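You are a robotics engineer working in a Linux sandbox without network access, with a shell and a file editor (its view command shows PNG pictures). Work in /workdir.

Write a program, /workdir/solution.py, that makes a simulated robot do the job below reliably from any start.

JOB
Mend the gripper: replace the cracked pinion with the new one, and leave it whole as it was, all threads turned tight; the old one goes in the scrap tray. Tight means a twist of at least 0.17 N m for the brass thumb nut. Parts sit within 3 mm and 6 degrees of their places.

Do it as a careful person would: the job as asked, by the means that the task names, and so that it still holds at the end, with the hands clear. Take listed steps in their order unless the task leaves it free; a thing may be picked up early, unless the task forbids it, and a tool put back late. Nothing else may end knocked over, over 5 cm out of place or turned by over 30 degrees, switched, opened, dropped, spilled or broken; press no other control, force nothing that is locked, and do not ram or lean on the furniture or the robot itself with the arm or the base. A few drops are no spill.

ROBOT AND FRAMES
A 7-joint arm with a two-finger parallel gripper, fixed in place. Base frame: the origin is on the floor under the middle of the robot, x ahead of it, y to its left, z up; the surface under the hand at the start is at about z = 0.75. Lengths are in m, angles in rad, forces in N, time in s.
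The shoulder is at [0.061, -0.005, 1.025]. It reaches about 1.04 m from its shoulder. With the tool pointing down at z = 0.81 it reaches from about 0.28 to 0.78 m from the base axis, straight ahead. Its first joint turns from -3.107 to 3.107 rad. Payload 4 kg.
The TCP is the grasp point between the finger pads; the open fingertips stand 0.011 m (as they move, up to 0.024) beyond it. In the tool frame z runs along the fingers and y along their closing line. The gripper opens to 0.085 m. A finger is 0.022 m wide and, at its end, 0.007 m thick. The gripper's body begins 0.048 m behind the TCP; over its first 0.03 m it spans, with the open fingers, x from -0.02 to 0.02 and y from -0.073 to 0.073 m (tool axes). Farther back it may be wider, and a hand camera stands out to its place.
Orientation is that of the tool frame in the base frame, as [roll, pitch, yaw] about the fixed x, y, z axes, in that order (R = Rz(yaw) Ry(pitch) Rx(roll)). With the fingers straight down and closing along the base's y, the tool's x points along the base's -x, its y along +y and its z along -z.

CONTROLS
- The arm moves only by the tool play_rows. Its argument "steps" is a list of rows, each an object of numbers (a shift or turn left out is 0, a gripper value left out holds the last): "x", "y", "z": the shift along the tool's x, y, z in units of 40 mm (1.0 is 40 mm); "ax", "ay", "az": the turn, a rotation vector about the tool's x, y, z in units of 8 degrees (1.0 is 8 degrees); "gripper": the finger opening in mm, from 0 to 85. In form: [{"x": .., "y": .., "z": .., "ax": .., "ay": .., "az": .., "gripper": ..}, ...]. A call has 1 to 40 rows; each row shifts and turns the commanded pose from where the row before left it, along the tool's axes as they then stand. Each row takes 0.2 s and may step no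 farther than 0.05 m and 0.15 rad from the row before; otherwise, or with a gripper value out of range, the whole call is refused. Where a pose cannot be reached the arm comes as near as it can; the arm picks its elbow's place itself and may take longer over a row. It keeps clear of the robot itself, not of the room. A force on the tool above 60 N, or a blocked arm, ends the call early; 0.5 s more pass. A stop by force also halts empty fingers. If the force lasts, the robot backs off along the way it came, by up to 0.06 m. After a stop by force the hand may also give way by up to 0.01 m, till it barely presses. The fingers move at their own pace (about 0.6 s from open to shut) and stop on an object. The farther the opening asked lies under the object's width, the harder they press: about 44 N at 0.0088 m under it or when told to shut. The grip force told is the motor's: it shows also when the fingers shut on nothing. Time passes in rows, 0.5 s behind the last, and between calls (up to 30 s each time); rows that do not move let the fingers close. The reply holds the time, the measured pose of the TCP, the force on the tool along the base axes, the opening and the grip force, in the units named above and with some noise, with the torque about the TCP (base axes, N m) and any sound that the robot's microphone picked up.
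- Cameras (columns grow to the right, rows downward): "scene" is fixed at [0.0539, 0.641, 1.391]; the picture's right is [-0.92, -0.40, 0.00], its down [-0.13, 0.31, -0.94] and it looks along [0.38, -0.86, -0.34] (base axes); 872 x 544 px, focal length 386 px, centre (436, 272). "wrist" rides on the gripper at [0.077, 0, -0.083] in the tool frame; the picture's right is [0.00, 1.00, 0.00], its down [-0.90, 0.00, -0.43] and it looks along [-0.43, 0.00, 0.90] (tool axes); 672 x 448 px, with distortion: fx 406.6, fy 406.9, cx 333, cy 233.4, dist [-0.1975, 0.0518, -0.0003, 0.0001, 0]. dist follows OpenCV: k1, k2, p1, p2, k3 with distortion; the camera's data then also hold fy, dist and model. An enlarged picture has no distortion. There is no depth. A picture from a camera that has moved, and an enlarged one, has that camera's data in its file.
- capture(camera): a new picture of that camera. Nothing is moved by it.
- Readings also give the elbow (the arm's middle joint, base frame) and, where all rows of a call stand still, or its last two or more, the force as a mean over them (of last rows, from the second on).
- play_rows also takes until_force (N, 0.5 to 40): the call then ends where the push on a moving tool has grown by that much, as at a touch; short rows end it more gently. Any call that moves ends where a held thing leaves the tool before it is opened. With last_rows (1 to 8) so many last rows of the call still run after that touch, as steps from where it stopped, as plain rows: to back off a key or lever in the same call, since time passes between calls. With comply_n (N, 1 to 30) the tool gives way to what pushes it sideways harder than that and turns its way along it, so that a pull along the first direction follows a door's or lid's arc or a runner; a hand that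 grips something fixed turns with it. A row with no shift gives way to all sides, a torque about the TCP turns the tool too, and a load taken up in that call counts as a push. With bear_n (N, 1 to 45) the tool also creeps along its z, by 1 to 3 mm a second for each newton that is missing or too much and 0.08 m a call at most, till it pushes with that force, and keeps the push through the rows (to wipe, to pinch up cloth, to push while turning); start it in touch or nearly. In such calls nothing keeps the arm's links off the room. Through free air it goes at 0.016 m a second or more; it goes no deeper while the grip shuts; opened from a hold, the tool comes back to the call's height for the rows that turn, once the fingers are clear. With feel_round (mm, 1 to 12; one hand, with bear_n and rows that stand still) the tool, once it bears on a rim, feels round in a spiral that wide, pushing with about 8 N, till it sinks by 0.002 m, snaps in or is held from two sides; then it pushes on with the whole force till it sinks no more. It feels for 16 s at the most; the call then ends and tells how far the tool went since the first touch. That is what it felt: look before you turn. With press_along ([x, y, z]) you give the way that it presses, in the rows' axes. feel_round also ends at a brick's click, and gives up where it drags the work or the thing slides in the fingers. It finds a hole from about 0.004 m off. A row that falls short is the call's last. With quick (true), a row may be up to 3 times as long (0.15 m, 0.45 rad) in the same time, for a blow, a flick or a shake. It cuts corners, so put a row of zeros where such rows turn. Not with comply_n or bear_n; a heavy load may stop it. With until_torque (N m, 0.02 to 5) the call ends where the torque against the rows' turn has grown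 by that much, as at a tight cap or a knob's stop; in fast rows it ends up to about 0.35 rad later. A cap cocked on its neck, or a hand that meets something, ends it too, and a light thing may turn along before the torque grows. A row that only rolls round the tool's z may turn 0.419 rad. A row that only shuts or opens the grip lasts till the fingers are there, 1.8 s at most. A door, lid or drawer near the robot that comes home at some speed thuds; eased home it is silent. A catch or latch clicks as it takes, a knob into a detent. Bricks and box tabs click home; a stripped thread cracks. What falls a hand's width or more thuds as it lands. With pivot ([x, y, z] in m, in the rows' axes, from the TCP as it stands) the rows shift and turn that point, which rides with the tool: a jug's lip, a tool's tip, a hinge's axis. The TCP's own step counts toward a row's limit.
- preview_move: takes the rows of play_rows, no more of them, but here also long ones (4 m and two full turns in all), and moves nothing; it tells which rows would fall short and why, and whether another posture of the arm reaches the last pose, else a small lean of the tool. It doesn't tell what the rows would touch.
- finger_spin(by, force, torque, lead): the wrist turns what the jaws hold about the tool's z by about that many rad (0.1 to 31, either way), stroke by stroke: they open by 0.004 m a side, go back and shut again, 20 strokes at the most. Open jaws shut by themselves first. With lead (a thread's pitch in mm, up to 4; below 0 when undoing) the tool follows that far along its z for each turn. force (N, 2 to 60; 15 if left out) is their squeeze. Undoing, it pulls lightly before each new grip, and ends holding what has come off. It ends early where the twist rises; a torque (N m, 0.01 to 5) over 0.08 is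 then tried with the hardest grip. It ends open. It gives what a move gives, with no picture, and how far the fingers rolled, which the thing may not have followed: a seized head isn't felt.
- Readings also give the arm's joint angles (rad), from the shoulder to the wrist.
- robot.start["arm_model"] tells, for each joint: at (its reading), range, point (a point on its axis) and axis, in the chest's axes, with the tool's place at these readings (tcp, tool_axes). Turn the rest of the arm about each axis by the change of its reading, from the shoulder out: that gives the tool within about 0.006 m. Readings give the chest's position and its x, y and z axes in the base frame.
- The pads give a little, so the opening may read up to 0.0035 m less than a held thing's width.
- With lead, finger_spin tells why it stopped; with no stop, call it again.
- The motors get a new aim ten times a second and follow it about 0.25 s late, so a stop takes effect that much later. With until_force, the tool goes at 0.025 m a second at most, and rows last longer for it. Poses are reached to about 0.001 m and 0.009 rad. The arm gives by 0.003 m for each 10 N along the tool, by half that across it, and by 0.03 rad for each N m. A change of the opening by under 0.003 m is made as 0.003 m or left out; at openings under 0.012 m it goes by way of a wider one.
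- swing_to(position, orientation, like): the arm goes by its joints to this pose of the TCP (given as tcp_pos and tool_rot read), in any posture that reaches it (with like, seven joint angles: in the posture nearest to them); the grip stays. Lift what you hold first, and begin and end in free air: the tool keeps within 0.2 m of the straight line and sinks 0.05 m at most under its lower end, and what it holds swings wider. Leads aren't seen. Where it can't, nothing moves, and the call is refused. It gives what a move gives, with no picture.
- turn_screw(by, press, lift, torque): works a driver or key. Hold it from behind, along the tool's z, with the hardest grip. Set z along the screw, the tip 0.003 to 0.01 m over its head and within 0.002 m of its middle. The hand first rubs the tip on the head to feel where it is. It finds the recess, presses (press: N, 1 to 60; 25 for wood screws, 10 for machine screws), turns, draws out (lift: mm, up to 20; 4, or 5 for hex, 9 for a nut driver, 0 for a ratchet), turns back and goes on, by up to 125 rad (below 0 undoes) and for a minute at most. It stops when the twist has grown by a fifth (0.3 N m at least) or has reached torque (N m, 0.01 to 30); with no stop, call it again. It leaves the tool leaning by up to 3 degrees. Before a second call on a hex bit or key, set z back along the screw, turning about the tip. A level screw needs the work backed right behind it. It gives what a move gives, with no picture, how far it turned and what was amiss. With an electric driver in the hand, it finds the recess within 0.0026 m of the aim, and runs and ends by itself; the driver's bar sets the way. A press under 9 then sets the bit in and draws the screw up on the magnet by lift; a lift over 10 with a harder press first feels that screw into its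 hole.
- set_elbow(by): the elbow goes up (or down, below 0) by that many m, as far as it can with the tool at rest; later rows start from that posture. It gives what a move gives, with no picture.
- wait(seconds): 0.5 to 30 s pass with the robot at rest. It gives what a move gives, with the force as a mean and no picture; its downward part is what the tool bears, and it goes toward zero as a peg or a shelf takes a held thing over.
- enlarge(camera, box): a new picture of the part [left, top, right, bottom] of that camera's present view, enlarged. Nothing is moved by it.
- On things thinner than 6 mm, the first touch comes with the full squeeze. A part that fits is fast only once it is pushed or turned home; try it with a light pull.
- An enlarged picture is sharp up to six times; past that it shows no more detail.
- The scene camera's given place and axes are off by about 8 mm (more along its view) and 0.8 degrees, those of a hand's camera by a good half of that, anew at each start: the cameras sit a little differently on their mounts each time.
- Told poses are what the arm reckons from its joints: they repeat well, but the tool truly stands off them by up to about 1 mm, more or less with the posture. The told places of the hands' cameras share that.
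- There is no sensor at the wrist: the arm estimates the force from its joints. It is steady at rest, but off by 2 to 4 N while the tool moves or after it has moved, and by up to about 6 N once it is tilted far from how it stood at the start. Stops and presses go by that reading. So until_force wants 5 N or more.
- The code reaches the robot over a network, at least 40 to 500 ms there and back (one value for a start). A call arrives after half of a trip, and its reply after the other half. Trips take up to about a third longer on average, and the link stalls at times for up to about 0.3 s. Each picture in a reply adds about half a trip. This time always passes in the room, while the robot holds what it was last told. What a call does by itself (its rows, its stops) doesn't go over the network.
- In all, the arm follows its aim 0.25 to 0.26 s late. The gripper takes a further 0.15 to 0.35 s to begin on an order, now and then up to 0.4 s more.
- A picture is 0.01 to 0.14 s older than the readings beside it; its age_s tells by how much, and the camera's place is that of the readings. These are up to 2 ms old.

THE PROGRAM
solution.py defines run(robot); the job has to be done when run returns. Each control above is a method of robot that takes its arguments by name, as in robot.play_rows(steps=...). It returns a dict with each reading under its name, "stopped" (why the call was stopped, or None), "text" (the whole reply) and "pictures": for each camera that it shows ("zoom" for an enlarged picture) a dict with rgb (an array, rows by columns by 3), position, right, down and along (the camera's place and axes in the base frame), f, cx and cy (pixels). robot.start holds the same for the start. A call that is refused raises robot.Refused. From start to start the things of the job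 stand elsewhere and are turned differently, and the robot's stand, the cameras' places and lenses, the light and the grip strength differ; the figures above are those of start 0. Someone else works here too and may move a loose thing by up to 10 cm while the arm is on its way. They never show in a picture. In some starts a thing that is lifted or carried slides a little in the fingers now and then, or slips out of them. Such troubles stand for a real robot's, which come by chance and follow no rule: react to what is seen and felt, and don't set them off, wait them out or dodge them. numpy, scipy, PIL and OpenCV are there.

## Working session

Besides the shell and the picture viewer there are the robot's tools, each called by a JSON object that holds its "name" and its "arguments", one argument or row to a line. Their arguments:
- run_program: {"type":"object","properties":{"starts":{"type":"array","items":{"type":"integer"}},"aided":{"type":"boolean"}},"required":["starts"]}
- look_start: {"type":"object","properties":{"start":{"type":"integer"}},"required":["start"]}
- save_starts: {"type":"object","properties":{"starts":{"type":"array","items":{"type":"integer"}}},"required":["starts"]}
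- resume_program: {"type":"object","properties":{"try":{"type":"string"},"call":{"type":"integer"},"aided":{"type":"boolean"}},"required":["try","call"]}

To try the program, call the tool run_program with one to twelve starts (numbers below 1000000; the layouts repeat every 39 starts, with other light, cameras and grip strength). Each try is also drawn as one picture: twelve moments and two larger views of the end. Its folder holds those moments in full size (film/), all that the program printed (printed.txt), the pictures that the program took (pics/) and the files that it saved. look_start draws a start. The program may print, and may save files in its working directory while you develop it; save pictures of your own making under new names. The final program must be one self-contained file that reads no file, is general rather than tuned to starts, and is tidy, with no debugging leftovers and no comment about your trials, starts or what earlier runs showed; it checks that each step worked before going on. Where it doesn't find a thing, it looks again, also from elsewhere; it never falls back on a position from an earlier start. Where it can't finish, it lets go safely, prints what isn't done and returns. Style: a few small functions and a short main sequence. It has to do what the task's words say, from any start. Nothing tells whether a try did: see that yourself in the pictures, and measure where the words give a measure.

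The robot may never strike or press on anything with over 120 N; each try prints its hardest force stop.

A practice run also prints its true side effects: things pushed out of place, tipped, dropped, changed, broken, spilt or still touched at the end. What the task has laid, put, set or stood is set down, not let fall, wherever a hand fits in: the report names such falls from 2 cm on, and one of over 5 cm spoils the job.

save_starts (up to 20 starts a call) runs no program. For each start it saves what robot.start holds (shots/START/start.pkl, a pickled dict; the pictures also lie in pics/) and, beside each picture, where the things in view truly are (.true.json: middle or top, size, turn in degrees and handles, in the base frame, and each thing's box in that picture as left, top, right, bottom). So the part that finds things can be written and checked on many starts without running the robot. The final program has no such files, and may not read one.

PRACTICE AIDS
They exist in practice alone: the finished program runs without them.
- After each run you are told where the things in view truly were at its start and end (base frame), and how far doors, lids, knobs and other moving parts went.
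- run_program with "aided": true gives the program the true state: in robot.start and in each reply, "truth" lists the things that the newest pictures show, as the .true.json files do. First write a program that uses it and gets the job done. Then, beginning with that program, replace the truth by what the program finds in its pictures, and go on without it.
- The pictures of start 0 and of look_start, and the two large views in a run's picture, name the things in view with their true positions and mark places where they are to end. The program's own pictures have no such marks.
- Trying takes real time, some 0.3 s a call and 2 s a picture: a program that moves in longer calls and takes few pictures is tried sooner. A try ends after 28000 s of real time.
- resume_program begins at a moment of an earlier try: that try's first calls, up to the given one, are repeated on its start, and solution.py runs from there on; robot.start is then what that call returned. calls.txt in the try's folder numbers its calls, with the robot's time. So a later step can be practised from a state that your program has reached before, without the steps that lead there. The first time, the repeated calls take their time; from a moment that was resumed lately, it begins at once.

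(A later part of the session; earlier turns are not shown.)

```bash
cd /workdir && cat dev/core.py
```

```text
"""Mend the gripper on the bench: take it apart, swap the cracked pinion for the new one, rebuild it.

The gripper under repair is called the unit; the robot's own gripper is the hand. Lengths are in
metres, except in the drawings of the parts, which are in millimetres.
"""
from itertools import combinations, product

import cv2
import numpy as np
from scipy.optimize import least_squares
from scipy.spatial.transform import Rotation

MM = 0.001
UP = np.array([0., 0., 1.])
TABLE = 0.75

SHOULDER = np.array([0.06, 0., 1.025])
REACH = 0.72                # from the shoulder to the wrist
WRIST = 0.3095              # from the wrist to the TCP
TIPS = 0.0244               # from the TCP to the tips of the nearly shut fingers
CAMERA = np.array([0.0769, 0., -0.083])
CAMERA_TILT = 0.4442
CAMERA_AXES = Rotation.from_euler('zy', (np.pi / 2, -CAMERA_TILT)).as_matrix()


class Mishap(Exception):
    """A step went wrong and may be tried again."""


class Stuck(Exception):
    """The job cannot go on."""


# Geometry

def way(angle):
    return np.stack([np.cos(angle), np.sin(angle), np.zeros_like(angle)], -1)


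def about_z(angle):
    return Rotation.from_euler('z', angle).as_matrix()


def wrap(angle, period=2 * np.pi):
    return (angle + period / 2) % period - period / 2 if period else 0.


def level(point, z):
    return np.array([point[0], point[1], z])


def apart(a, b):
    return np.linalg.norm((a - b)[..., :2], axis=-1)


def bearing(point):
    return np.arctan2(point[1] - SHOULDER[1], point[0] - SHOULDER[0])


def lattice(centre, cells, step):
    ticks = np.arange(-cells, cells + 1) * step
    return centre + np.stack(np.meshgrid(ticks, ticks, 0), -1)[:, :, 0]


def within(points, centre, yaw, half):
    """Which points lie over the oblong with this centre, direction and half size."""
    return (abs((points - centre) @ about_z(yaw))[..., :2] <= half).all(-1)


def facing(heading, tilt):
    """Axes of the tool pointing down; the camera looks towards the heading, and tilt raises it."""
    return Rotation.from_euler('yz', (np.pi + tilt, heading)).as_matrix()


def in_reach(place, axes):
    return np.linalg.norm(place - WRIST * axes[:, 2] - SHOULDER) < REACH


def leaning(place, axes):
    """These tool axes, leant outwards as far as it takes to reach the place."""
    lean = Rotation.from_rotvec(0.01 * way(bearing(place) - np.pi / 2)).as_matrix()
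    for _ in range(120):
        if in_reach(place, axes):
            break
        axes = lean @ axes
    return axes


# Drawings of the parts: level outlines, measured from the middle of the part's foot

def ring(radius, z, x=0):
    return (radius * way(np.linspace(0, 2 * np.pi, 61)) + (x, 0, z)) * MM


def oblong(back, front, half, z):
    return np.array([(back, half, z), (front, half, z), (front, -half, z), (back, -half, z), (back, half, z)]) * MM


def teeth(z):
    flank = np.array([(11.2, -1.55, z), (14.2, -1.55, z), (17, -0.6, z)]) * MM
    tooth = np.vstack([flank, flank[::-1] * (1, -1, 1)])
    return np.vstack([tooth @ about_z(k * np.pi / 6).T for k in range(12)])


def trace(outline):
    """Evenly spaced points of an outline, and its direction at each of them."""
    sides = np.diff(outline, axis=0)
    run = np.r_[0, np.cumsum(np.linalg.norm(sides, axis=1))]
    marks = np.arange(0.1 * MM, run[-1], 0.2 * MM)
    points = np.column_stack([np.interp(marks, run, column) for column in outline.T])
    return points, np.arctan2(sides[:, 1], sides[:, 0])[np.searchsorted(run, marks) - 1]


class Shape:
    """How a kind of part looks and how it is gripped.

    face runs over a surface whose colour is warm (brass, brown, orange, red) or not; the part looks
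    the same after a turn by period; it is width wide where the fingertips stand tips above its foot.
    """

    def __init__(self, outlines, face, warm, period=0., width=0, tips=0):
        edge, slope = map(np.concatenate, zip(*map(trace, outlines)))
        face = trace(face)[0]
        self.points = np.vstack([edge, face])
        tint = np.tile(UP * (0.2 if warm else -0.2) / len(face), (len(face), 1))
        self.weights = np.vstack([way(2 * slope) / len(edge), tint])
        self.half, self.height = abs(edge[:, :2]).max(0), edge[:, 2].max()
        self.radius = apart(edge, 0).max()
        self.period, self.width, self.tips = period, width * MM, tips * MM


GEAR = [ring(8, 22), ring(4.3, 22), teeth(10)]
OLD_PINION = Shape(GEAR, ring(7, 22), True, np.pi / 6, width=17, tips=12)
NEW_PINION = Shape(GEAR, ring(7, 22), False, np.pi / 6, width=17, tips=12)
BUSH = Shape([ring(8.55, 12), ring(5.1, 12)], ring(6.8, 12), True, width=18, tips=1.5)
NUT = Shape([ring(11.7, 15.2), ring(3.3, 15.2), ring(3.3, 15.2)], ring(7.5, 15.2), True, width=24.4, tips=3)
COVER = Shape([oblong(-96, 96, 35, 5), oblong(22.5, 55.5, 7.7, 5), oblong(-55.5, -22.5, 7.7, 5),
               ring(4, 5, 80), ring(4, 5, -80), ring(15.3, 30)], ring(10, 30), False, np.pi, width=32.8, tips=9)
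FINGER = Shape([oblong(2, 12, 9.2, 70), oblong(12, 14.8, 8.9, 44)[1:3], oblong(-13, 13, 13, 19)],
               oblong(13, 14, 7, 70), True, 2 * np.pi, width=26, tips=3)
POST = Shape([oblong(-4.35, 4.35, 4.35, 13)], ring(2, 13), False, np.pi / 2)
TRAY = Shape([oblong(-54, 54, 41.5, 26)], oblong(-44, 44, 32, 26), True, np.pi)


class Part:
    """A loose thing: where it was last seen, where it belongs, and its spot on the table meanwhile."""

    def __init__(self, name, shape, seat=None, yaw=0.):
        self.name, self.shape = name, shape
        self.place = self.seat = seat
        self.yaw = self.seat_yaw = yaw
        self.spot = None

    def seated(self, slack=2.5 * MM):
        return np.linalg.norm(self.place - self.seat) < slack


# Seeing

def is_warm(rgb):
    return rgb[..., 0] > 1.3 * rgb[..., 2] + 3


def is_brass(rgb):
    return (rgb[..., 1] > 1.3 * rgb[..., 2] + 8) & (rgb[..., 1] > 0.65 * rgb[..., 0])


def is_table(rgb):
    blueness = np.log((rgb[..., 2] + 2) / (rgb[..., 0] + 2))
    blue = (blueness > 0.2) & (rgb[..., 2] > 45)
    return blue & (abs(blueness - np.median(blueness[blue])) < 0.17) if blue.any() else blue


class View:
    """A picture and its camera; mount is the shift and turn of the camera from its told pose."""

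    def __init__(self, picture, mount):
        told = np.column_stack([picture[key] for key in ('right', 'down', 'along')])
        self.picture = picture
        self.eye = picture['position'] + told @ mount[:3]
        self.axes = told @ Rotation.from_rotvec(mount[3:]).as_matrix()

    def project(self, points):
        picture = self.picture
        seen = (points - self.eye) @ self.axes
        flat = np.clip(seen[..., :2] / np.maximum(seen[..., 2:], MM), -3, 3)
        square = (flat ** 2).sum(-1, keepdims=True)
        k1, k2 = picture.get('dist', (0, 0))[:2]
        flat = flat * (1 + k1 * square + k2 * square ** 2)
        return flat * (picture['f'], picture.get('fy', picture['f'])) + (picture['cx'], picture['cy'])

    def grain(self, point):
        """The size of a pixel at this point."""
        return np.linalg.norm(point - self.eye) / self.picture['f']

    def colours(self, grid, blur=0.8):
        """The colours seen at a grid of points; black outside the picture."""
        rgb = cv2.GaussianBlur(self.picture['rgb'].astype(np.float32), (0, 0), blur)
        return cv2.remap(rgb, self.project(grid).astype(np.float32), None, cv2.INTER_LINEAR)

    def features(self, centre, cells, step):
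        """The edge direction (as a doubled angle) and the warmth of colour on a level lattice."""
        plan = self.colours(lattice(centre, cells, step), max(0.7, 0.5 * step / self.grain(centre)))
        dx, dy = (cv2.Scharr(np.sqrt(plan + 10), -1, k, 1 - k) / 32 for k in (1, 0))
        xx, yy, xy = (dx * dx).mean(2), (dy * dy).mean(2), (dx * dy).mean(2)
        power = xx + yy + 0.08 * np.sqrt(xx + yy) + 1e-9
        warmth = np.where(is_warm(plan), 1, np.where(plan[..., 0] > 235, 0, -1))
        return cv2.GaussianBlur(np.dstack([(yy - xx) / power, -2 * xy / power, warmth]).astype(np.float32), (0, 0), 1)

    def votes(self, shape, centre, yaws, cells, step):
        """How well the shape fits at each yaw and lattice point, 1 at best."""
        votes = np.full((len(yaws), 2 * cells + 1, 2 * cells + 1), -0.2)
        rim = int(shape.radius / step) + 4
        for height in np.unique(shape.points[:, 2]):
            features = self.features(centre + height * UP, cells + rim, step)
            layer = shape.points[:, 2] == height
            for vote, yaw in zip(votes, yaws):
                x, y, _ = np.rint(about_z(yaw) @ shape.points[layer].T / step).astype(int) + rim
                stencil = np.zeros((2 * rim + 1, 2 * rim + 1, 3), np.float32)
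                np.add.at(stencil, (y, x), shape.weights[layer] @ about_z(2 * yaw).T)
                vote += cv2.matchTemplate(features, stencil, cv2.TM_CCORR)
        return votes

    def match(self, shape, place, yaw, span, swing=np.pi, allowed=None):
        """The place, yaw and score of the best fit within span and swing, found from coarse to fine."""
        finest = max(self.grain(place), shape.radius / 250)
        step = max(finest, min(shape.radius / 16, span / 8, 3 * MM))
        while True:
            cells, notch = int(np.ceil(span / step)), 1.5 * step / shape.radius
            turns = np.ceil(min(swing, shape.period / 2) / notch)
            yaws, grid = yaw + np.arange(-turns, turns + 1) * notch, lattice(place, cells, step)
            votes = self.votes(shape, place, yaws, cells, step)
            if allowed:
                votes[:, ~allowed(grid)] = -1
            turn, row, column = np.unravel_index(votes.argmax(), votes.shape)
            place, yaw = grid[row, column], yaws[turn]
            if step == finest:
                peak = np.maximum(votes[turn] - votes.max() + 0.08, 0) * (apart(grid, place) < 4 * step)
                return level(np.tensordot(peak, grid) / peak.sum(), place[2]), yaw, votes.max()
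            span, swing, step = 4 * step, min(swing, 2 * notch), max(finest, step / 3)


# Moving

class Hand:
    """The robot's tool and its camera. Places are in the frame of the camera's pictures."""

    def __init__(self, robot):
        self.robot, self.reply = robot, robot.start
        self.mount = np.zeros(6)
        self.bias = np.zeros(3)     # the told TCP less the TCP that the pictures imply
        self.load = None
        self.hold, self.hold_yaw = np.zeros(3), 0.
        self.tilt = 0.
        self.rebase()

    @property
    def place(self):
        return self.reply['tcp_pos'] - self.bias

    def rebase(self):
        """Take the measured pose as the one that the next rows start from."""
        self.aim = np.array(self.reply['tcp_pos'])
        self.axes = Rotation.from_euler('xyz', self.reply['tool_rot']).as_matrix()
        self.heading = np.arctan2(-self.axes[0, 1], self.axes[1, 1])

    def rows_to(self, goal, heading, tilt, pace):
        """Rows along the straight line to a pose, rolling the way that the last joint allows."""
        start, swing = self.aim, wrap(bearing(goal) - bearing(self.aim))
        joint = self.reply['joint angles'][6]
        roll = wrap(joint + heading - self.heading - swing) - joint + swing
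        count = int(max(np.linalg.norm(goal - start) / pace, np.hypot(roll, tilt - self.tilt) / 0.11)) + 1
        for share in np.linspace(0, 1, count + 1):
            aim = start + share * (goal - start)
            axes = leaning(aim, facing(self.heading + share * roll, self.tilt + share * (tilt - self.tilt)))
            turn = Rotation.from_matrix(self.axes.T @ axes).as_rotvec(degrees=True) / 8
            yield dict(zip(('x', 'y', 'z', 'ax', 'ay', 'az'), np.r_[(aim - self.aim) @ self.axes / 0.04, turn].tolist()))
            self.aim, self.axes = aim, axes
        self.heading, self.tilt = heading, tilt

    def move(self, goal, heading=None, tilt=None, pace=0.025, **limit):
        """Go straight to a pose, or until the force limit is met."""
        heading, tilt = self.heading if heading is None else heading, self.tilt if tilt is None else tilt
        rows = list(self.rows_to(goal + self.bias, heading, tilt, pace))
        for first in range(0, len(rows), 40):
            self.reply = self.robot.play_rows(steps=rows[first:first + 40], **limit)
            halted = self.reply['stopped'] or 'out of reach' in self.reply['text']
            if halted:
                self.rebase()
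                break
        if self.load and self.reply['opening'] < self.load.shape.width - 6 * MM:
            part, self.load = self.load, None
            part.place = level(self.place, TABLE)
            raise Mishap(f'the {part.name} slipped out of the hand')
        if not limit and (halted or np.linalg.norm(self.place - goal) > 0.01):
            self.rebase()
            raise Mishap('the arm was held up')

    def settle(self, goal, heading=None):
        """Go to a place and make up for what the arm falls short of it."""
        for _ in range(4):
            self.move(goal, heading, pace=0.01)
            if apart(self.place, goal) < 0.35 * MM and abs(self.place[2] - goal[2]) < 0.7 * MM:
                break
            self.rebase()

    def lower(self, goal, force):
        """Go down slowly to a touch; returns how far above the goal it came."""
        self.move(goal - 4 * MM * UP, pace=2 * MM, until_force=force)
        self.move(level(self.aim - self.bias, self.place[2]), until_force=40)
        return self.place[2] - goal[2]

    def grip(self, opening):
        self.reply = self.robot.play_rows(steps=[{'gripper': float(opening / MM)}])

    def spin(self, by, torque):
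        """Turn the nut between the fingers; returns how far, and why the turning stopped."""
        self.reply = self.robot.finger_spin(by=by, force=30, torque=torque, lead=float(np.sign(by)))
        self.rebase()
        return abs(self.reply['fingers rolled']), self.reply['stopped'] or ''

    def look(self, point=None, radius=0.):
        """A picture from the hand's camera, enlarged round the point where one is given."""
        whole = self.robot.start['pictures']['wrist']
        rows, columns = whole['rgb'].shape[:2]
        right, down, along = (self.axes @ CAMERA_AXES).T
        guess = View(dict(whole, position=self.place + self.axes @ CAMERA, right=right, down=down, along=along), self.mount)
        half = rows if point is None else max(radius / guess.grain(point), rows / 12)
        if half < 0.45 * rows:
            half = half * np.array([columns / rows, 1])
            middle = np.clip(guess.project(point), half, (columns, rows) - half)
            box = np.r_[middle - half, middle + half].round().tolist()
            picture = self.robot.enlarge(camera='wrist', box=box)['pictures']['zoom']
        else:
            picture = self.robot.capture(camera='wrist')['pictures']['wrist']
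        told = View(picture, np.zeros(6))
        self.seen_axes = told.axes @ CAMERA_AXES.T
        self.bias = self.reply['tcp_pos'] - (told.eye - self.seen_axes @ CAMERA)
< truncated lines 340-458 >
...f.cover = Part('cover', COVER, self.at(0, 0, 0.069), self.yaw)
        self.bush = Part('bush', BUSH, self.at(0, 0, 0.081))
        self.old = Part('cracked pinion', OLD_PINION, self.at(0, 0, 0.059), self.yaw)
        self.new = Part('new pinion', NEW_PINION, self.old.seat, self.yaw)
        self.tray = Part('scrap tray', TRAY, self.old.seat)
        self.parts = [*self.fingers, *self.nuts, self.cover, self.bush, self.old, self.new, self.tray]
        self.search(self.tray)
        self.search(self.new)

    def cell(self, points):
        index = np.rint((points - self.grid[0, 0])[..., :2] / self.CELL).astype(int).clip(0, 2 * self.CELLS)
        return index[..., 1], index[..., 0]

    def depth(self, mask):
        """How far each cell of the map lies inside the mask."""
        return cv2.distanceTransform(mask.astype(np.uint8), cv2.DIST_L2, 5) * self.CELL

    def heights(self, but):
        """How high things stand over the table, but for one part. What is unknown rises steeply from its edge."""
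        heights = np.where(self.bare, 0, 0.03 + 1.9 * self.depth(~self.bare))
        lying = [part for part in self.parts if part.place[2] < TABLE + 0.01]
        for part in lying:
            heights[within(self.grid, part.place, part.yaw, part.shape.half + 0.012)] = 0
        heights[within(self.grid, self.centre, self.yaw, (0.11, 0.06))] = 0
        blocks = [(self.centre, self.yaw, (0.06, 0.05), 0.01), (self.centre, self.yaw, COVER.half, 0.07),
                  (self.centre, self.yaw, (0.085, 0.006), 0.092)]
        blocks += [(part.place, part.yaw, part.shape.half, part.place[2] - TABLE + part.shape.height)
                   for part in self.parts if part not in but]
        for centre, yaw, half, height in blocks:
            heights = np.maximum(heights, height * within(self.grid, centre, yaw, half))
        return cv2.dilate(heights, np.ones((3, 3)))

    def fits(self, heights, place, heading, tilt, opening):
        """Whether the hand can come down to this pose."""
        axes = facing(heading, tilt)
        points = place + hand_outline(opening) @ axes.T
        under = heights[self.cell(points)]
        return (in_reach(place, axes) and abs(wrap(heading - bearing(place))) > 0.4
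                and np.all((under == 0) | (points[:, 2] - TABLE > under + 3 * MM)))

    def reserve(self, part):
        """Choose a roomy spot near the part's seat, and see that the table is still bare there."""
        for _ in range(6):
            heights = self.heights(but=[])
            room, spots = self.depth(heights == 0), self.grid[::5, ::5].reshape(-1, 3)
            stretch = (part.shape.half[0] - part.shape.half[1]) * way(self.yaw)
            roomy = np.min([room[self.cell(spots + k * stretch)] for k in (-1, 0, 1)], 0) > part.shape.half[1] + 0.055
            spots = spots[roomy & (abs(apart(spots, SHOULDER) - 0.52) < 0.16)]
            part.spot = next((spot for spot in spots[np.argsort(apart(spots, part.seat))] if all(
                self.fits(heights, spot + 0.02 * UP, self.yaw + turn, 0, 0.06) for turn in (0, np.pi))), None)
            if part.spot is None:
                break
            view = self.look_down(part.spot - 0.04 * way(bearing(part.spot)))
            patch = within(self.grid, part.spot, self.yaw, part.shape.half + 0.025)
            self.bare[patch] = is_table(view.colours(self.grid, 2))[patch]
            if self.bare[patch].mean() > 0.99:
                self.bare[patch] = True
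                return
        raise Stuck(f'there is no room on the table for the {part.name}')

    def sight(self, part, span=5 * MM, swing=np.pi):
        """Look closely where the part should be; if it is there, note its pose."""
        shape = part.shape
        view = self.hand.look(part.place + 0.7 * shape.height * UP, max(shape.radius, 0.5 * shape.height) + span + 3 * MM)
        place, yaw, score = view.match(shape, part.place, part.yaw, span, swing)
        if score > self.SURE:
            part.place, part.yaw = place, yaw
        return score > self.SURE

    def search(self, part):
        """Look for a part from above: where it was last seen, then all round the unit."""
        def allowed(points):
            taken = [apart(points, other.place) < 0.012 for other in self.parts
                     if other is not part and other.shape is part.shape]
            return (inland[self.cell(points)] < part.shape.radius + 0.02) & ~np.any(taken, 0)

        self.hand.grip(0.085)
        for point in [part.place] + self.lookouts():
            view = self.look_down(point)
            self.bare |= is_table(view.colours(self.grid))
            inland = self.depth(~self.bare)
            part.place, part.yaw, score = view.match(part.shape, level(point, TABLE), 0, 0.2, allowed=allowed)
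            if score > 0.6 * self.SURE and self.sight(part):
                return
        raise Stuck(f'the {part.name} was not found')


# Handling

def open_for(shape):
    return shape.width + 15 * MM


def grasp_pose(bench, part):
    """The most upright pose (place, heading, tilt) in which the hand can grip the part where it is."""
    shape, heights = part.shape, bench.heights(but=[part])
    if shape.period < np.pi:
        headings = bench.yaw + np.array(sorted(np.radians(np.arange(-180, 180, 15)), key=abs))
    else:
        headings = bench.yaw + wrap(part.yaw + np.pi - bench.yaw, shape.period) + np.array([0, np.pi])
    for tilt, heading in product((0, 0.12, -0.12, 0.25, -0.25, 0.4, -0.4, 0.55), headings):
        pinch = part.place + (shape.tips + 5 * MM + 0.01 * abs(tilt)) * UP
        place = pinch - (TIPS - 5 * MM) * facing(heading, tilt)[:, 2]
        if part.seated(0.01) or bench.fits(heights, place, heading, tilt, open_for(shape)):
            return place, heading, tilt
    raise Stuck(f'the hand cannot get at the {part.name}')


def reach_for(bench, part):
    """Bring the open fingers round a part, looking for it anew if it is not where it was."""
    hand, rise = bench.hand, (part.shape.height + 0.015) * UP
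    for _ in range(5):
        place, heading, tilt = grasp_pose(bench, part)
        expected, yaw = part.place, part.yaw
        bench.travel(place + rise, heading, tilt)
        hand.grip(open_for(part.shape))
        if not bench.sight(part):
            bench.search(part)
            continue
        turn = wrap(part.yaw - yaw, part.shape.period) * (part.shape.period >= np.pi)
        if abs(turn) < 0.1:
            place = place + part.place - expected
            hand.settle(place + rise - 8 * MM * UP, heading + turn)
            hand.move(place, pace=5 * MM, until_force=10)
            if hand.place[2] > place[2] + 3 * MM:
                raise Mishap(f'the hand met something on its way to the {part.name}')
            hand.settle(place)
            return
    raise Stuck(f'the {part.name} is never where it was seen')


def note_hold(hand, part):
    """Note how the part sits in the hand; returns by how much that has changed."""
    axes, before = hand.seen_axes, (hand.hold, hand.hold_yaw)
    hand.load, hand.hold = part, (part.place - hand.place) @ axes
    hand.hold_yaw = part.yaw - np.arctan2(-axes[0, 1], axes[1, 1])
    return np.linalg.norm(hand.hold - before[0])


def carrying_pose(bench, place, yaw):
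    """The hand's place and heading that bring its load to this place and yaw."""
    hand = bench.hand
    heading = bench.yaw + wrap(yaw - hand.hold_yaw - bench.yaw, hand.load.shape.period)
    return place - facing(heading, hand.tilt) @ hand.hold, heading


def unscrew(hand, nut):
    grasp, turned = hand.place, 0
    while turned < 70:
        angle, reason = hand.spin(-31, 0.6)
        if 'come off' in reason:
            hand.load, hand.hold = nut, (NUT.tips + TIPS) * UP
            return
        turned += max(angle, 3)
        hand.settle(level(nut.seat, grasp[2] + min(turned / (2 * np.pi), 6) * MM))
    raise Mishap('the thumb nut did not come off')


def pick(bench, part):
    """Grip a part and lift it free of the unit."""
    hand = bench.hand
    reach_for(bench, part)
    if part.shape is NUT and part.seated(0.01):
        unscrew(hand, part)
    else:
        hand.grip(0)
        if abs(hand.reply['opening'] - part.shape.width) > 4 * MM or not bench.sight(part, 3 * MM, 0.15):
            hand.grip(open_for(part.shape))
            raise Mishap(f'the {part.name} was not gripped')
        note_hold(hand, part)
    above = hand.aim - hand.bias
    if part.seated(0.01):
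        hand.move(above + max(TABLE + 0.098 - part.seat[2], 0.015) * UP, pace=4 * MM)
    elif within(part.place, bench.centre, bench.yaw, COVER.half + part.shape.half[1] + 6 * MM):
        offset = (part.place - bench.centre) @ about_z(bench.yaw)
        away = about_z(bench.yaw) @ np.r_[np.sign(offset[:2]) * (abs(offset[:2]) > COVER.half), 0]
        hand.move(above + 3 * MM * UP)
        hand.move(above + 3 * MM * UP + 0.015 * away, pace=4 * MM, until_force=8)


def let_go(bench, place, yaw):
    """Open the hand, draw it back and see whether the part stands at this place."""
    hand, part = bench.hand, bench.hand.load
    hand.load, part.place, part.yaw = None, place, yaw
    hand.grip(open_for(part.shape))
    hand.move(hand.place + (part.shape.height + 0.015) * UP, pace=0.01)
    return bench.sight(part)


def set_down(bench, goal, heading):
    """Lower the load to a touch, with the hand at the goal, and let go of it."""
    hand = bench.hand
    bench.travel(goal + 0.03 * UP, heading, hand.tilt)
    hand.move(goal + 8 * MM * UP, pace=5 * MM, until_force=8)
    hand.lower(goal, 7)
    return let_go(bench, goal + facing(heading, hand.tilt) @ hand.hold, heading + hand.hold_yaw)


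def park(bench):
    part = bench.hand.load
    if not set_down(bench, *carrying_pose(bench, part.spot, part.seat_yaw)):
        bench.search(part)


def insert(bench, part, rest):
    """Lower the held part to where it rests on the unit, trying a little to each side if it catches."""
    hand = bench.hand
    rise = (TABLE + 0.096 - rest[2]) * UP
    goal, heading = carrying_pose(bench, rest, part.seat_yaw)
    bench.travel(goal + rise + 0.012 * UP, heading)
    part.place, part.yaw = hand.place + facing(heading, 0) @ hand.hold, part.seat_yaw
    if not bench.sight(part, 3 * MM, 0.15) or note_hold(hand, part) > 0.8 * MM:
        raise Mishap(f'the {part.name} slid in the hand')
    for k in range(9):
        nudge, twist = 0.8 * MM * ((k + 3) // 4) * way(2.2 * k), 0.05 * ((k + 1) // 2) * (-1) ** k
        goal, heading = carrying_pose(bench, rest + nudge, part.seat_yaw + twist * (part is bench.new))
        hand.settle(goal + rise, heading)
        if hand.lower(goal, 8) < (1.2 if part.shape is NUT else 3) * MM:
            return goal
        hand.move(goal + rise, pace=5 * MM)
    raise Mishap(f'the {part.name} does not go on')


def screw_on(hand, nut):
    """Run the nut down till it binds, then twist it as hard as the fingers hold."""
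    turned, foot = 0, nut.seat + (NUT.tips + TIPS) * UP
    for _ in range(7):
        angle, reason = hand.spin(31, 0.2)
        turned += angle
        hand.settle(foot + max(6 - turned / (2 * np.pi), 0) * MM * UP)
        if 'twist' in reason and turned > 25:
            hand.spin(1.5, 0.4)
            hand.settle(foot)
            return
    raise Mishap('the thumb nut did not get tight')


def snap_on(hand, goal):
    for force in 25, 38:
        hand.move(goal - 0.6 * force * MM * UP, pace=2 * MM, until_force=force)
        snapped = 'heard' in hand.reply['text']
        hand.move(goal, until_force=40)
        if snapped:
            return
    if hand.place[2] > goal[2] + MM:
        raise Mishap('the finger did not snap on')


def find_post(bench, finger):
    """The racks slide, so a finger's post is looked for afresh."""
    post = Part('post', POST, finger.seat, bench.yaw)
    for turn in np.pi, 0, np.pi / 2:
        bench.travel(level(finger.seat, TABLE + 0.188), finger.seat_yaw + turn)
        if bench.sight(post, 5 * MM, 0):
            finger.seat = bench.at((post.place - bench.centre) @ way(bench.yaw), 0, finger.seat[2] - TABLE)
            return
    raise Mishap('the post for the finger was not seen')


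# The steps of the job

def take_off(bench, part):
    bench.reserve(part)
    pick(bench, part)
    park(bench)


def scrap(bench, part):
    """Set the part down in the tray, as near its middle as the hand can get."""
    hand, tray = bench.hand, bench.tray
    bench.reserve(part)
    bench.search(tray)
    heights = bench.heights(but=[part, tray])
    spots = lattice(tray.place + 4 * MM * UP, 8, 4 * MM).reshape(-1, 3)
    spots = spots[within(spots, tray.place, tray.yaw, TRAY.half - 0.03)
                  & ~within(spots, bench.centre, bench.yaw, COVER.half + 0.024)]
    grasp = (part.shape.tips + TIPS) * UP
    poses = product(spots[np.argsort(apart(spots, tray.place))] + grasp, bench.yaw + np.arange(12) * np.pi / 6)
    pose = next((pose for pose in poses if bench.fits(heights, *pose, 0, 0.04)), (tray.place + grasp, bench.yaw))
    pick(bench, part)
    if part.seated():
        bench.new.seat_yaw = part.yaw
    bench.travel(pose[0] + 0.09 * UP, pose[1], hand.tilt)
    if is_warm(hand.look().colours(pose[0] - grasp + ring(19, 0)[None])).mean() < 0.8:
        raise Mishap('the tray has been moved')
    if not set_down(bench, *pose):
        raise Mishap(f'the {part.name} is not in the tray')


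def put_on(bench, part):
    hand = bench.hand
    if part.spot is None:
        bench.reserve(part)
    if part.shape is FINGER:
        find_post(bench, part)
    pick(bench, part)
    if hand.tilt:
        park(bench)
        pick(bench, part)
    goal = insert(bench, part, part.seat + (6 * MM * UP if part.shape is NUT else 0))
    if part.shape is NUT:
        screw_on(hand, part)
    if part.shape is FINGER:
        snap_on(hand, goal)
    if not (let_go(bench, part.seat, part.seat_yaw) and part.seated()):
        raise Mishap(f'the {part.name} does not sit right')


def persist(step, bench, part):
    """Do a step; after a mishap, put down what is held and begin the step again."""
    for _ in range(6):
        try:
            return step(bench, part)
        except Mishap as mishap:
            print(f'Trying again: {mishap}.')
            if bench.hand.load:
                park(bench)
    raise Stuck(f'it went wrong too often with the {part.name}')


def run(robot):
    bench = Bench(Hand(robot))
    try:
        bench.survey()
        stack = [*bench.fingers, *bench.nuts, bench.cover, bench.bush]
        for part in stack:
            persist(take_off, bench, part)
        persist(scrap, bench, bench.old)
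        for part in [bench.new, *reversed(stack)]:
            persist(put_on, bench, part)
        print('The gripper is mended.')
    except (Stuck, Mishap, robot.Refused) as trouble:
        print(f'The gripper is not mended: {trouble}.')
    bench.hand.move(level(bench.hand.place, TABLE + 0.3))
```

```bash
cd /workdir && cat dev/tail.py dev/util.py mont.py; ls runs; ls dev
```

```text
# ---- practice logging ----
import traceback as _tb, pickle as _pk, time as _time
np.set_printoptions(precision=1, suppress=True, linewidth=220)
_L = open('log.txt', 'w', buffering=1)
_S = dict(n=0, truth=[], pic=0, last={})
def _log(*a): print(*a, file=_L)
_NAMES = {id(OLD_PINION): 'cracked', id(NEW_PINION): 'new pin', id(BUSH): 'bush', id(NUT): 'nut', id(COVER): 'cover', id(FINGER): 'finger', id(POST): 'post', id(TRAY): 'tray'}
def _pos(t): return np.r_[t.get('centre', t.get('top'))[:2], t.get('foot_top_z', [0.75])[0]]
class _Proxy:
    def __init__(s, r): s._r = r; s.start = r.start; s.Refused = r.Refused
    def __getattr__(s, name):
        f = getattr(s._r, name)
        def call(**kw):
            r = f(**kw); _S['n'] += 1
            if name in ('capture', 'enlarge'):
                _S['truth'] = r.get('truth') or []; _S['pic'] += 1
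                _log(_S['n'], name, 'pic', _S['pic'], kw.get('box', ''))
                for t in _S['truth']:
                    key = (t['name'], *np.round(_pos(t), 3), t['yaw'], t.get('tilt'))
                    if key not in _S['last'] and t['name'] != 'leaflet':
                        _S['last'][key] = 1; _log('      truth', t['name'], _pos(t) * 1000, t['yaw'], 'tilt', t.get('tilt'))
            elif 'tcp_pos' in r:
                h = _S['hand']
                known = ('time', 'tcp_pos', 'tool_rot', 'contact_force', 'torque', 'opening', 'grasp_force', 'joint angles', 'elbow', 'joints allow', 'chest', 'mean force')
                extra = [l[:170] for l in r['text'].split('\n') if not l.startswith(known)]
                a = {k: (len(v) if 'gripper' not in v[0] else 'g%d' % v[0]['gripper']) if k == 'steps' else v for k, v in kw.items() if k not in ('position', 'orientation', 'like')}
                e = Rotation.from_matrix(Rotation.from_euler('xyz', r['tool_rot']).as_matrix() @ h.axes.T).as_rotvec() * 1000
                _log(_S['n'], name[:4], *a.values(), 't', r['time'], np.array(r['tcp_pos']) * 1000, 'e', (r['tcp_pos'] - h.aim) * 1000, e.round(), 'F', np.array(r['contact_force']), 'op', round(r['opening'] * 1000, 1), round(r['grasp_force']), 'q', np.array(r['joint angles'])[[2, 6]], extra or '')
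            return r
        return call
_hi = Hand.__init__
def _hinit(s, robot): _hi(s, robot); _S['hand'] = s
Hand.__init__ = _hinit
_m = View.match
def _match(s, shape, place, yaw, span, *a, **k):
    p, y, q = _m(s, shape, place, yaw, span, *a, **k)
    name = _NAMES.get(id(shape), 'other'); T = [t for t in _S['truth'] if name in t['name']]; err = ''
    if T:
        t = min(T, key=lambda t: apart(_pos(t), p))
        err = f"err {(p + _S['hand'].bias - _pos(t)) * 1000} {np.degrees(wrap(y - np.radians(t['yaw']), min(shape.period, np.pi))):.1f}"
    _log('   match', name, 'score %.2f' % q, p * 1000, '%.1f' % np.degrees(y), 'moved', (p - place)[:2] * 1000, 'span', round(span * 1000), 'grain %.2f' % (s.grain(p) * 1000), err)
    return p, y, q
View.match = _match
def _wrap(name):
    f = globals()[name]
    def g(*a, **k):
        _log('==', name, *[x.name for x in a if isinstance(x, Part)])
        try: return f(*a, **k)
        except Exception as e:
            _log('!!', name, type(e).__name__, e); raise
    globals()[name] = g
for _n in ('take_off', 'scrap', 'put_on', 'pick', 'park', 'insert'): _wrap(_n)
_c = Bench.calibrate
def _cal(s):
    ok = _c(s); _log('== calibrated', ok, 'mount', (s.hand.mount * 1000).round(2).tolist(), 'centre', (s.centre * 1000).round(2).tolist(), 'yaw %.2f' % np.degrees(s.yaw), 'bias', s.hand.bias * 1000); return ok
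Bench.calibrate = _cal
_run = run
def run(robot):
    try: _run(_Proxy(robot))
    except Exception: _log(_tb.format_exc()); raise
import sys,glob,pickle,time,json,re,os; sys.path.insert(0,'/workdir/dev')
from core import *
np.set_printoptions(precision=1,suppress=True,linewidth=200)
def picfile(run,k):
    return sorted([f for f in glob.glob(f'/workdir/runs/{run}/pics/*.png') if '/000_' not in f],key=lambda f:int(os.path.basename(f).split('_')[0]))[k-1]
def mount(run):
    return np.array(eval(re.findall(r'mount (\[.*?\])',open(f'/workdir/runs/{run}/log.txt').read())[-1]))*MM
def load(run,k):
    f=picfile(run,k); j=json.load(open(f[:-3]+'json')); j['rgb']=cv2.imread(f)[...,::-1].copy()
    for key in('position','right','down','along'): j[key]=np.array(j[key])
    return View(j,mount(run))
def overlay(v,shape,p,yaw,txt,size=420,zoom=0.65):
    P=shape.points[::4]@about_z(yaw).T+p
    px=v.project(P); c=(px.min(0)+px.max(0))/2; h=(px.max(0)-px.min(0)).max()*zoom; k=size/2/h
    im=cv2.warpAffine((255*(v.picture['rgb'][...,::-1]/255)**0.7).astype(np.uint8),np.array([[k,0,size/2-k*c[0]],[0,k,size/2-k*c[1]]]),(size,size),flags=cv2.INTER_CUBIC)
    for q in (px-c)*k+size/2: cv2.circle(im,(int(q[0]*16),int(q[1]*16)),8,(0,255,0),-1,cv2.LINE_8,4)
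    im=im[::-1,::-1].copy()
    cv2.putText(im,txt,(3,14),0,0.45,(0,255,255),1); return im
def sheet(ims,cols,out='/tmp/a.png'):
    ims=list(ims)
    while len(ims)%cols: ims.append(ims[0]*0)
    cv2.imwrite(out,np.vstack([np.hstack(ims[i:i+cols]) for i in range(0,len(ims),cols)]))
if __name__=='__main__':
    # util.py cols scale run:k,k,k ...
    ims=[]; sc=float(sys.argv[2])
    for a in sys.argv[3:]:
        run,ks=a.split(':')
        for k in ks.split(','):
            im=cv2.resize(cv2.imread(picfile(run,int(k)))[::-1,::-1],(int(672*sc),int(448*sc)),interpolation=cv2.INTER_AREA)
            cv2.putText(im,f'{run}:{k}',(3,14),0,0.45,(0,255,255),1); ims.append(im)
    sheet(ims,int(sys.argv[1]))
import sys,cv2,numpy as np
# usage: mont.py out cols rot scale files...
out,cols,rot,sc=sys.argv[1],int(sys.argv[2]),int(sys.argv[3]),float(sys.argv[4])
ims=[]
for f in sys.argv[5:]:
    im=cv2.imread(f)
    if rot: im=im[::-1,::-1].copy()
    im=cv2.resize(im,(int(672*sc),int(448*sc)),interpolation=cv2.INTER_AREA if sc<1 else cv2.INTER_CUBIC)
    cv2.putText(im,'/'.join(f.split('/')[-3:]).replace('pics/','')[:-4],(3,12),0,0.42,(0,255,255),1)
    ims.append(im)
while len(ims)%cols: ims.append(np.zeros_like(ims[0]))
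cv2.imwrite(out,np.vstack([np.hstack(ims[i:i+cols]) for i in range(0,len(ims),cols)]))
002_start1
004_start0
005_start0
006_start0
007_start0
008_start0
009_start0
010_start0
011_start0
011_start13
011_start15
011_start16
011_start20
011_start3
011_start30
011_start32
011_start38
011_start5
011_start6
011_start9
012_start0
013_start0
013_start15
014_start0
014_start15
014_start32
014_start9
cal011.pkl
core.py
t1.py
t2.py
t3.py
t4.py
tail.py
util.py
vis.py
```

```bash
cd /workdir && sed -n 336,462p dev/core.py
```

```text
        told = View(picture, np.zeros(6))
        self.seen_axes = told.axes @ CAMERA_AXES.T
        self.bias = self.reply['tcp_pos'] - (told.eye - self.seen_axes @ CAMERA)
        return View(picture, self.mount)


def hand_outline(opening):
    """Points on the underside of the fingers, their links, the hand's body and its camera (tool axes)."""
    side = opening / 2
    tiers = [(0.011, side + 0.007, TIPS), (0.012, side + 0.014, 0.012), (0.014, side + 0.016, -0.008),
             (0.02, side + 0.032, -0.022), (0.02, 0.073, -0.05), (0.045, 0.045, -0.07)]
    square = lattice(0, 8, 1 / 8).reshape(-1, 3)
    camera = square * (0.03, 0.04, 0) + CAMERA + 0.018 * UP
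    sight_line = np.linspace(CAMERA, 0.015 * UP, 20)
    return np.vstack([square * (x, y, 0) + z * UP for x, y, z in tiers] + [camera, sight_line])


# The bench

class Bench:
    """What is known of the unit, the table round it and the loose things, and the looks that tell it."""

    CELL, CELLS = 2 * MM, 300
    NUT_TOP = TABLE + 0.0892
    SURE = 0.25

    def __init__(self, hand):
        self.hand = hand
        self.parts, self.fingers = [], []

    def at(self, along, across, z):
        """A point along the unit, across it towards the robot, and over the table."""
        return level(self.centre, TABLE + z) + about_z(self.yaw) @ (along, across, 0)

    def travel(self, goal, heading, tilt=0.):
        """Go up, across and down to a pose, clear of the unit."""
        hand = self.hand
        low = self.fingers and all(finger.place[2] < TABLE + 0.01 for finger in self.fingers) and hand.load not in self.fingers
        cruise = TABLE + (0.145 if low else 0.188)
        if hand.place[2] < cruise - 3 * MM:
            hand.move(level(hand.aim - hand.bias, cruise))
        hand.move(level(goal, max(cruise, goal[2])), heading, tilt)
        if goal[2] < cruise:
            hand.move(goal)

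    def look_down(self, point, height=0.4):
        heading = bearing(point) + np.pi
        self.travel(level(point, TABLE + height) - facing(heading, CAMERA_TILT) @ CAMERA, heading, CAMERA_TILT)
        return self.hand.look()

    def find_unit(self):
        """Look down on the table, from its middle outwards, for two thumb nuts the right distance apart."""
        hand = self.hand
        grid = lattice(level(SHOULDER, TABLE), 80, 0.01)
        table = grid[is_table(View(hand.robot.start['pictures']['scene'], np.zeros(6)).colours(grid))]
        middle = bearing(table.mean(0) if len(table) else hand.place)
        first = bearing(hand.place)
        hand.reply = hand.robot.swing_to(
            position=level(SHOULDER + 0.45 * way(first), TABLE + 0.42).tolist(), like=[first, 0.3, 0, 1.3, 0, 1.1, 0],
            orientation=Rotation.from_matrix(facing(first + np.pi, CAMERA_TILT)).as_euler('xyz').tolist())
        hand.tilt = CAMERA_TILT
        hand.rebase()
        for distance, aside in product((0.55, 0.4), (0, 0.3, -0.3, 0.6, -0.6, 0.9, -0.9)):
            view = self.look_down(SHOULDER + distance * way(middle + aside), 0.46)
            grid = lattice(level(view.eye, self.NUT_TOP), 200, 2 * MM)
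            count, blobs = cv2.connectedComponents(is_brass(view.colours(grid)).astype(np.uint8))
            spots = [grid[blobs == k].mean(0) for k in range(1, count) if 50 < (blobs == k).sum() < 250]
            for a, b in combinations(spots, 2):
                if abs(apart(a, b) - 0.16) < 0.012:
                    self.centre, self.yaw = (a + b) / 2, np.arctan2(b[1] - a[1], b[0] - a[0])
                    self.yaw += np.pi * (wrap(self.yaw - bearing(self.centre)) < 0)
                    if self.calibrate():
                        return
        raise Stuck('the gripper to be mended was not found')

    def calibrate(self):
        """Sight both nuts from several poses; fit the unit's pose and the camera's mount to that."""
        hand, sightings = self.hand, []
        prior = np.r_[np.zeros(6), self.centre[:2], self.yaw]
        doubt = np.r_[[0.005] * 3, [0.008] * 3, 0.02, 0.02, 0.1]

        def misfit(x):
            misses = [(View(view.picture, x[:6]).project(np.r_[x[6:8], self.NUT_TOP] + 0.08 * end * way(x[8]))
                       - view.project(top)) / view.picture['f'] / 0.0005 for view, end, top in sightings]
            return np.concatenate(misses + [(x - prior) / doubt])

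        def sight(end):
            foot = self.at(0.08 * end, 0, self.NUT_TOP - TABLE - NUT.height)
            span = 0.015 if len(sightings) < 3 else 0.008
            view = hand.look(foot + NUT.height * UP, NUT.radius + span)
            foot, _, score = view.match(NUT, foot, 0, span)
            if score > self.SURE:
                sightings.append((view, end, foot + NUT.height * UP))
                fit = least_squares(misfit, prior, x_scale=doubt).x
                hand.mount, self.centre, self.yaw = fit[:6], level(fit[6:8], TABLE), fit[8]
            return score > self.SURE

        self.look_down(self.centre)
        if not (sight(-1) and sight(1)):
            return False
        hand.grip(0.04)
        for end, turn in (-1, 1), (-1, 0), (1, 0), (1, 1):
            self.travel(self.at(0.08 * end, 0, 0.19), self.yaw + turn * np.pi)
            if sight(end) and in_reach(self.at(0.08 * end, 0, 0.12), facing(0, 0)):
                hand.move(self.at(0.08 * end, 0, 0.135), until_force=10)
                sight(end)
        return len(sightings) >= 5

    def lookouts(self):
        return [self.at(along, across, 0) for along, across in
                [(0, -0.04), (-0.25, -0.04), (-0.25, 0.2), (0, 0.2), (0.25, 0.2), (0.25, -0.04)]]

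    def survey(self):
        """Find the unit, map the bare table round it, and find the new pinion and the tray."""
        self.find_unit()
        self.grid = lattice(self.at(0, 0, 0), self.CELLS, self.CELL)
        self.hand.grip(0.085)
        self.bare = np.any([is_table(self.look_down(point).colours(self.grid)) for point in self.lookouts()], 0)
        self.fingers = [Part('finger', FINGER, self.at(-0.038, 0, 0.076), self.yaw),
                        Part('finger', FINGER, self.at(0.038, 0, 0.076), self.yaw + np.pi)]
        self.nuts = [Part('thumb nut', NUT, self.at(along, 0, 0.074)) for along in (0.08, -0.08)]
        self.cover = Part('cover', COVER, self.at(0, 0, 0.069), self.yaw)
        self.bush = Part('bush', BUSH, self.at(0, 0, 0.081))
        self.old = Part('cracked pinion', OLD_PINION, self.at(0, 0, 0.059), self.yaw)
        self.new = Part('new pinion', NEW_PINION, self.old.seat, self.yaw)
        self.tray = Part('scrap tray', TRAY, self.old.seat)
        self.parts = [*self.fingers, *self.nuts, self.cover, self.bush, self.old, self.new, self.tray]
```

```bash
cd /workdir && python3 dev/util.py 2 0.9 014_start9:22,23 014_start0:25,49; grep -n "pic 2[0-9]\b" -A1 runs/014_start9/log.txt | cut -c1-200 | head -30
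```

```text
65:43 enlarge pic 20 [390.0, 167.0, 502.0, 241.0]
66-   match new pin score 0.58 [ 619.  -455.1  750. ] 15.1 moved [-0.6 -0.4] span 5 grain 0.18 err [1.4 0.2 0.1] 0.1
--
69:45 capture pic 21 
70-== pick finger
--
73:48 enlarge pic 22 [178.0, 147.0, 511.0, 369.0]
74-   match finger score 0.62 [ 620.6 -376.4  826. ] 45.5 moved [0.2 0.2] span 5 grain 0.26 err [-0.2 -0.8 -0.2] 0.5
--
84:58 enlarge pic 23 [89.0, 91.0, 624.0, 448.0]
85-   match finger score -0.07 [ 622.5 -377.5  826. ] 47.2 moved [ 1.9 -1. ] span 3 grain 0.29 err [ 1.7 -2.   0. ] 2.2
--
92:62 capture pic 24 
93-== pick finger
--
96:65 enlarge pic 25 [179.0, 146.0, 513.0, 368.0]
97-   match finger score 0.61 [ 621.1 -376.3  826. ] 45.5 moved [0.5 0.1] span 5 grain 0.26 err [ 0.1 -1.  -0. ] 0.5
--
108:76 enlarge pic 26 [90.0, 92.0, 623.0, 448.0]
109-   match finger score -0.03 [ 622.  -377.3  826. ] 47.2 moved [ 0.9 -1. ] span 3 grain 0.29 err [ 1.6 -2.  -0.5] 2.2
--
116:80 capture pic 27 
117-== pick finger
--
120:83 enlarge pic 28 [181.0, 145.0, 512.0, 366.0]
121-   match finger score 0.60 [ 621.1 -376.3  826. ] 46.0 moved [-0. -0.] span 5 grain 0.26 err [ 0.4 -0.9  0.4] 1.0
--
132:94 enlarge pic 29 [89.0, 91.0, 625.0, 448.0]
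133-      truth gripper finger [ 621. -377.  826.] -135.0 tilt 0
```

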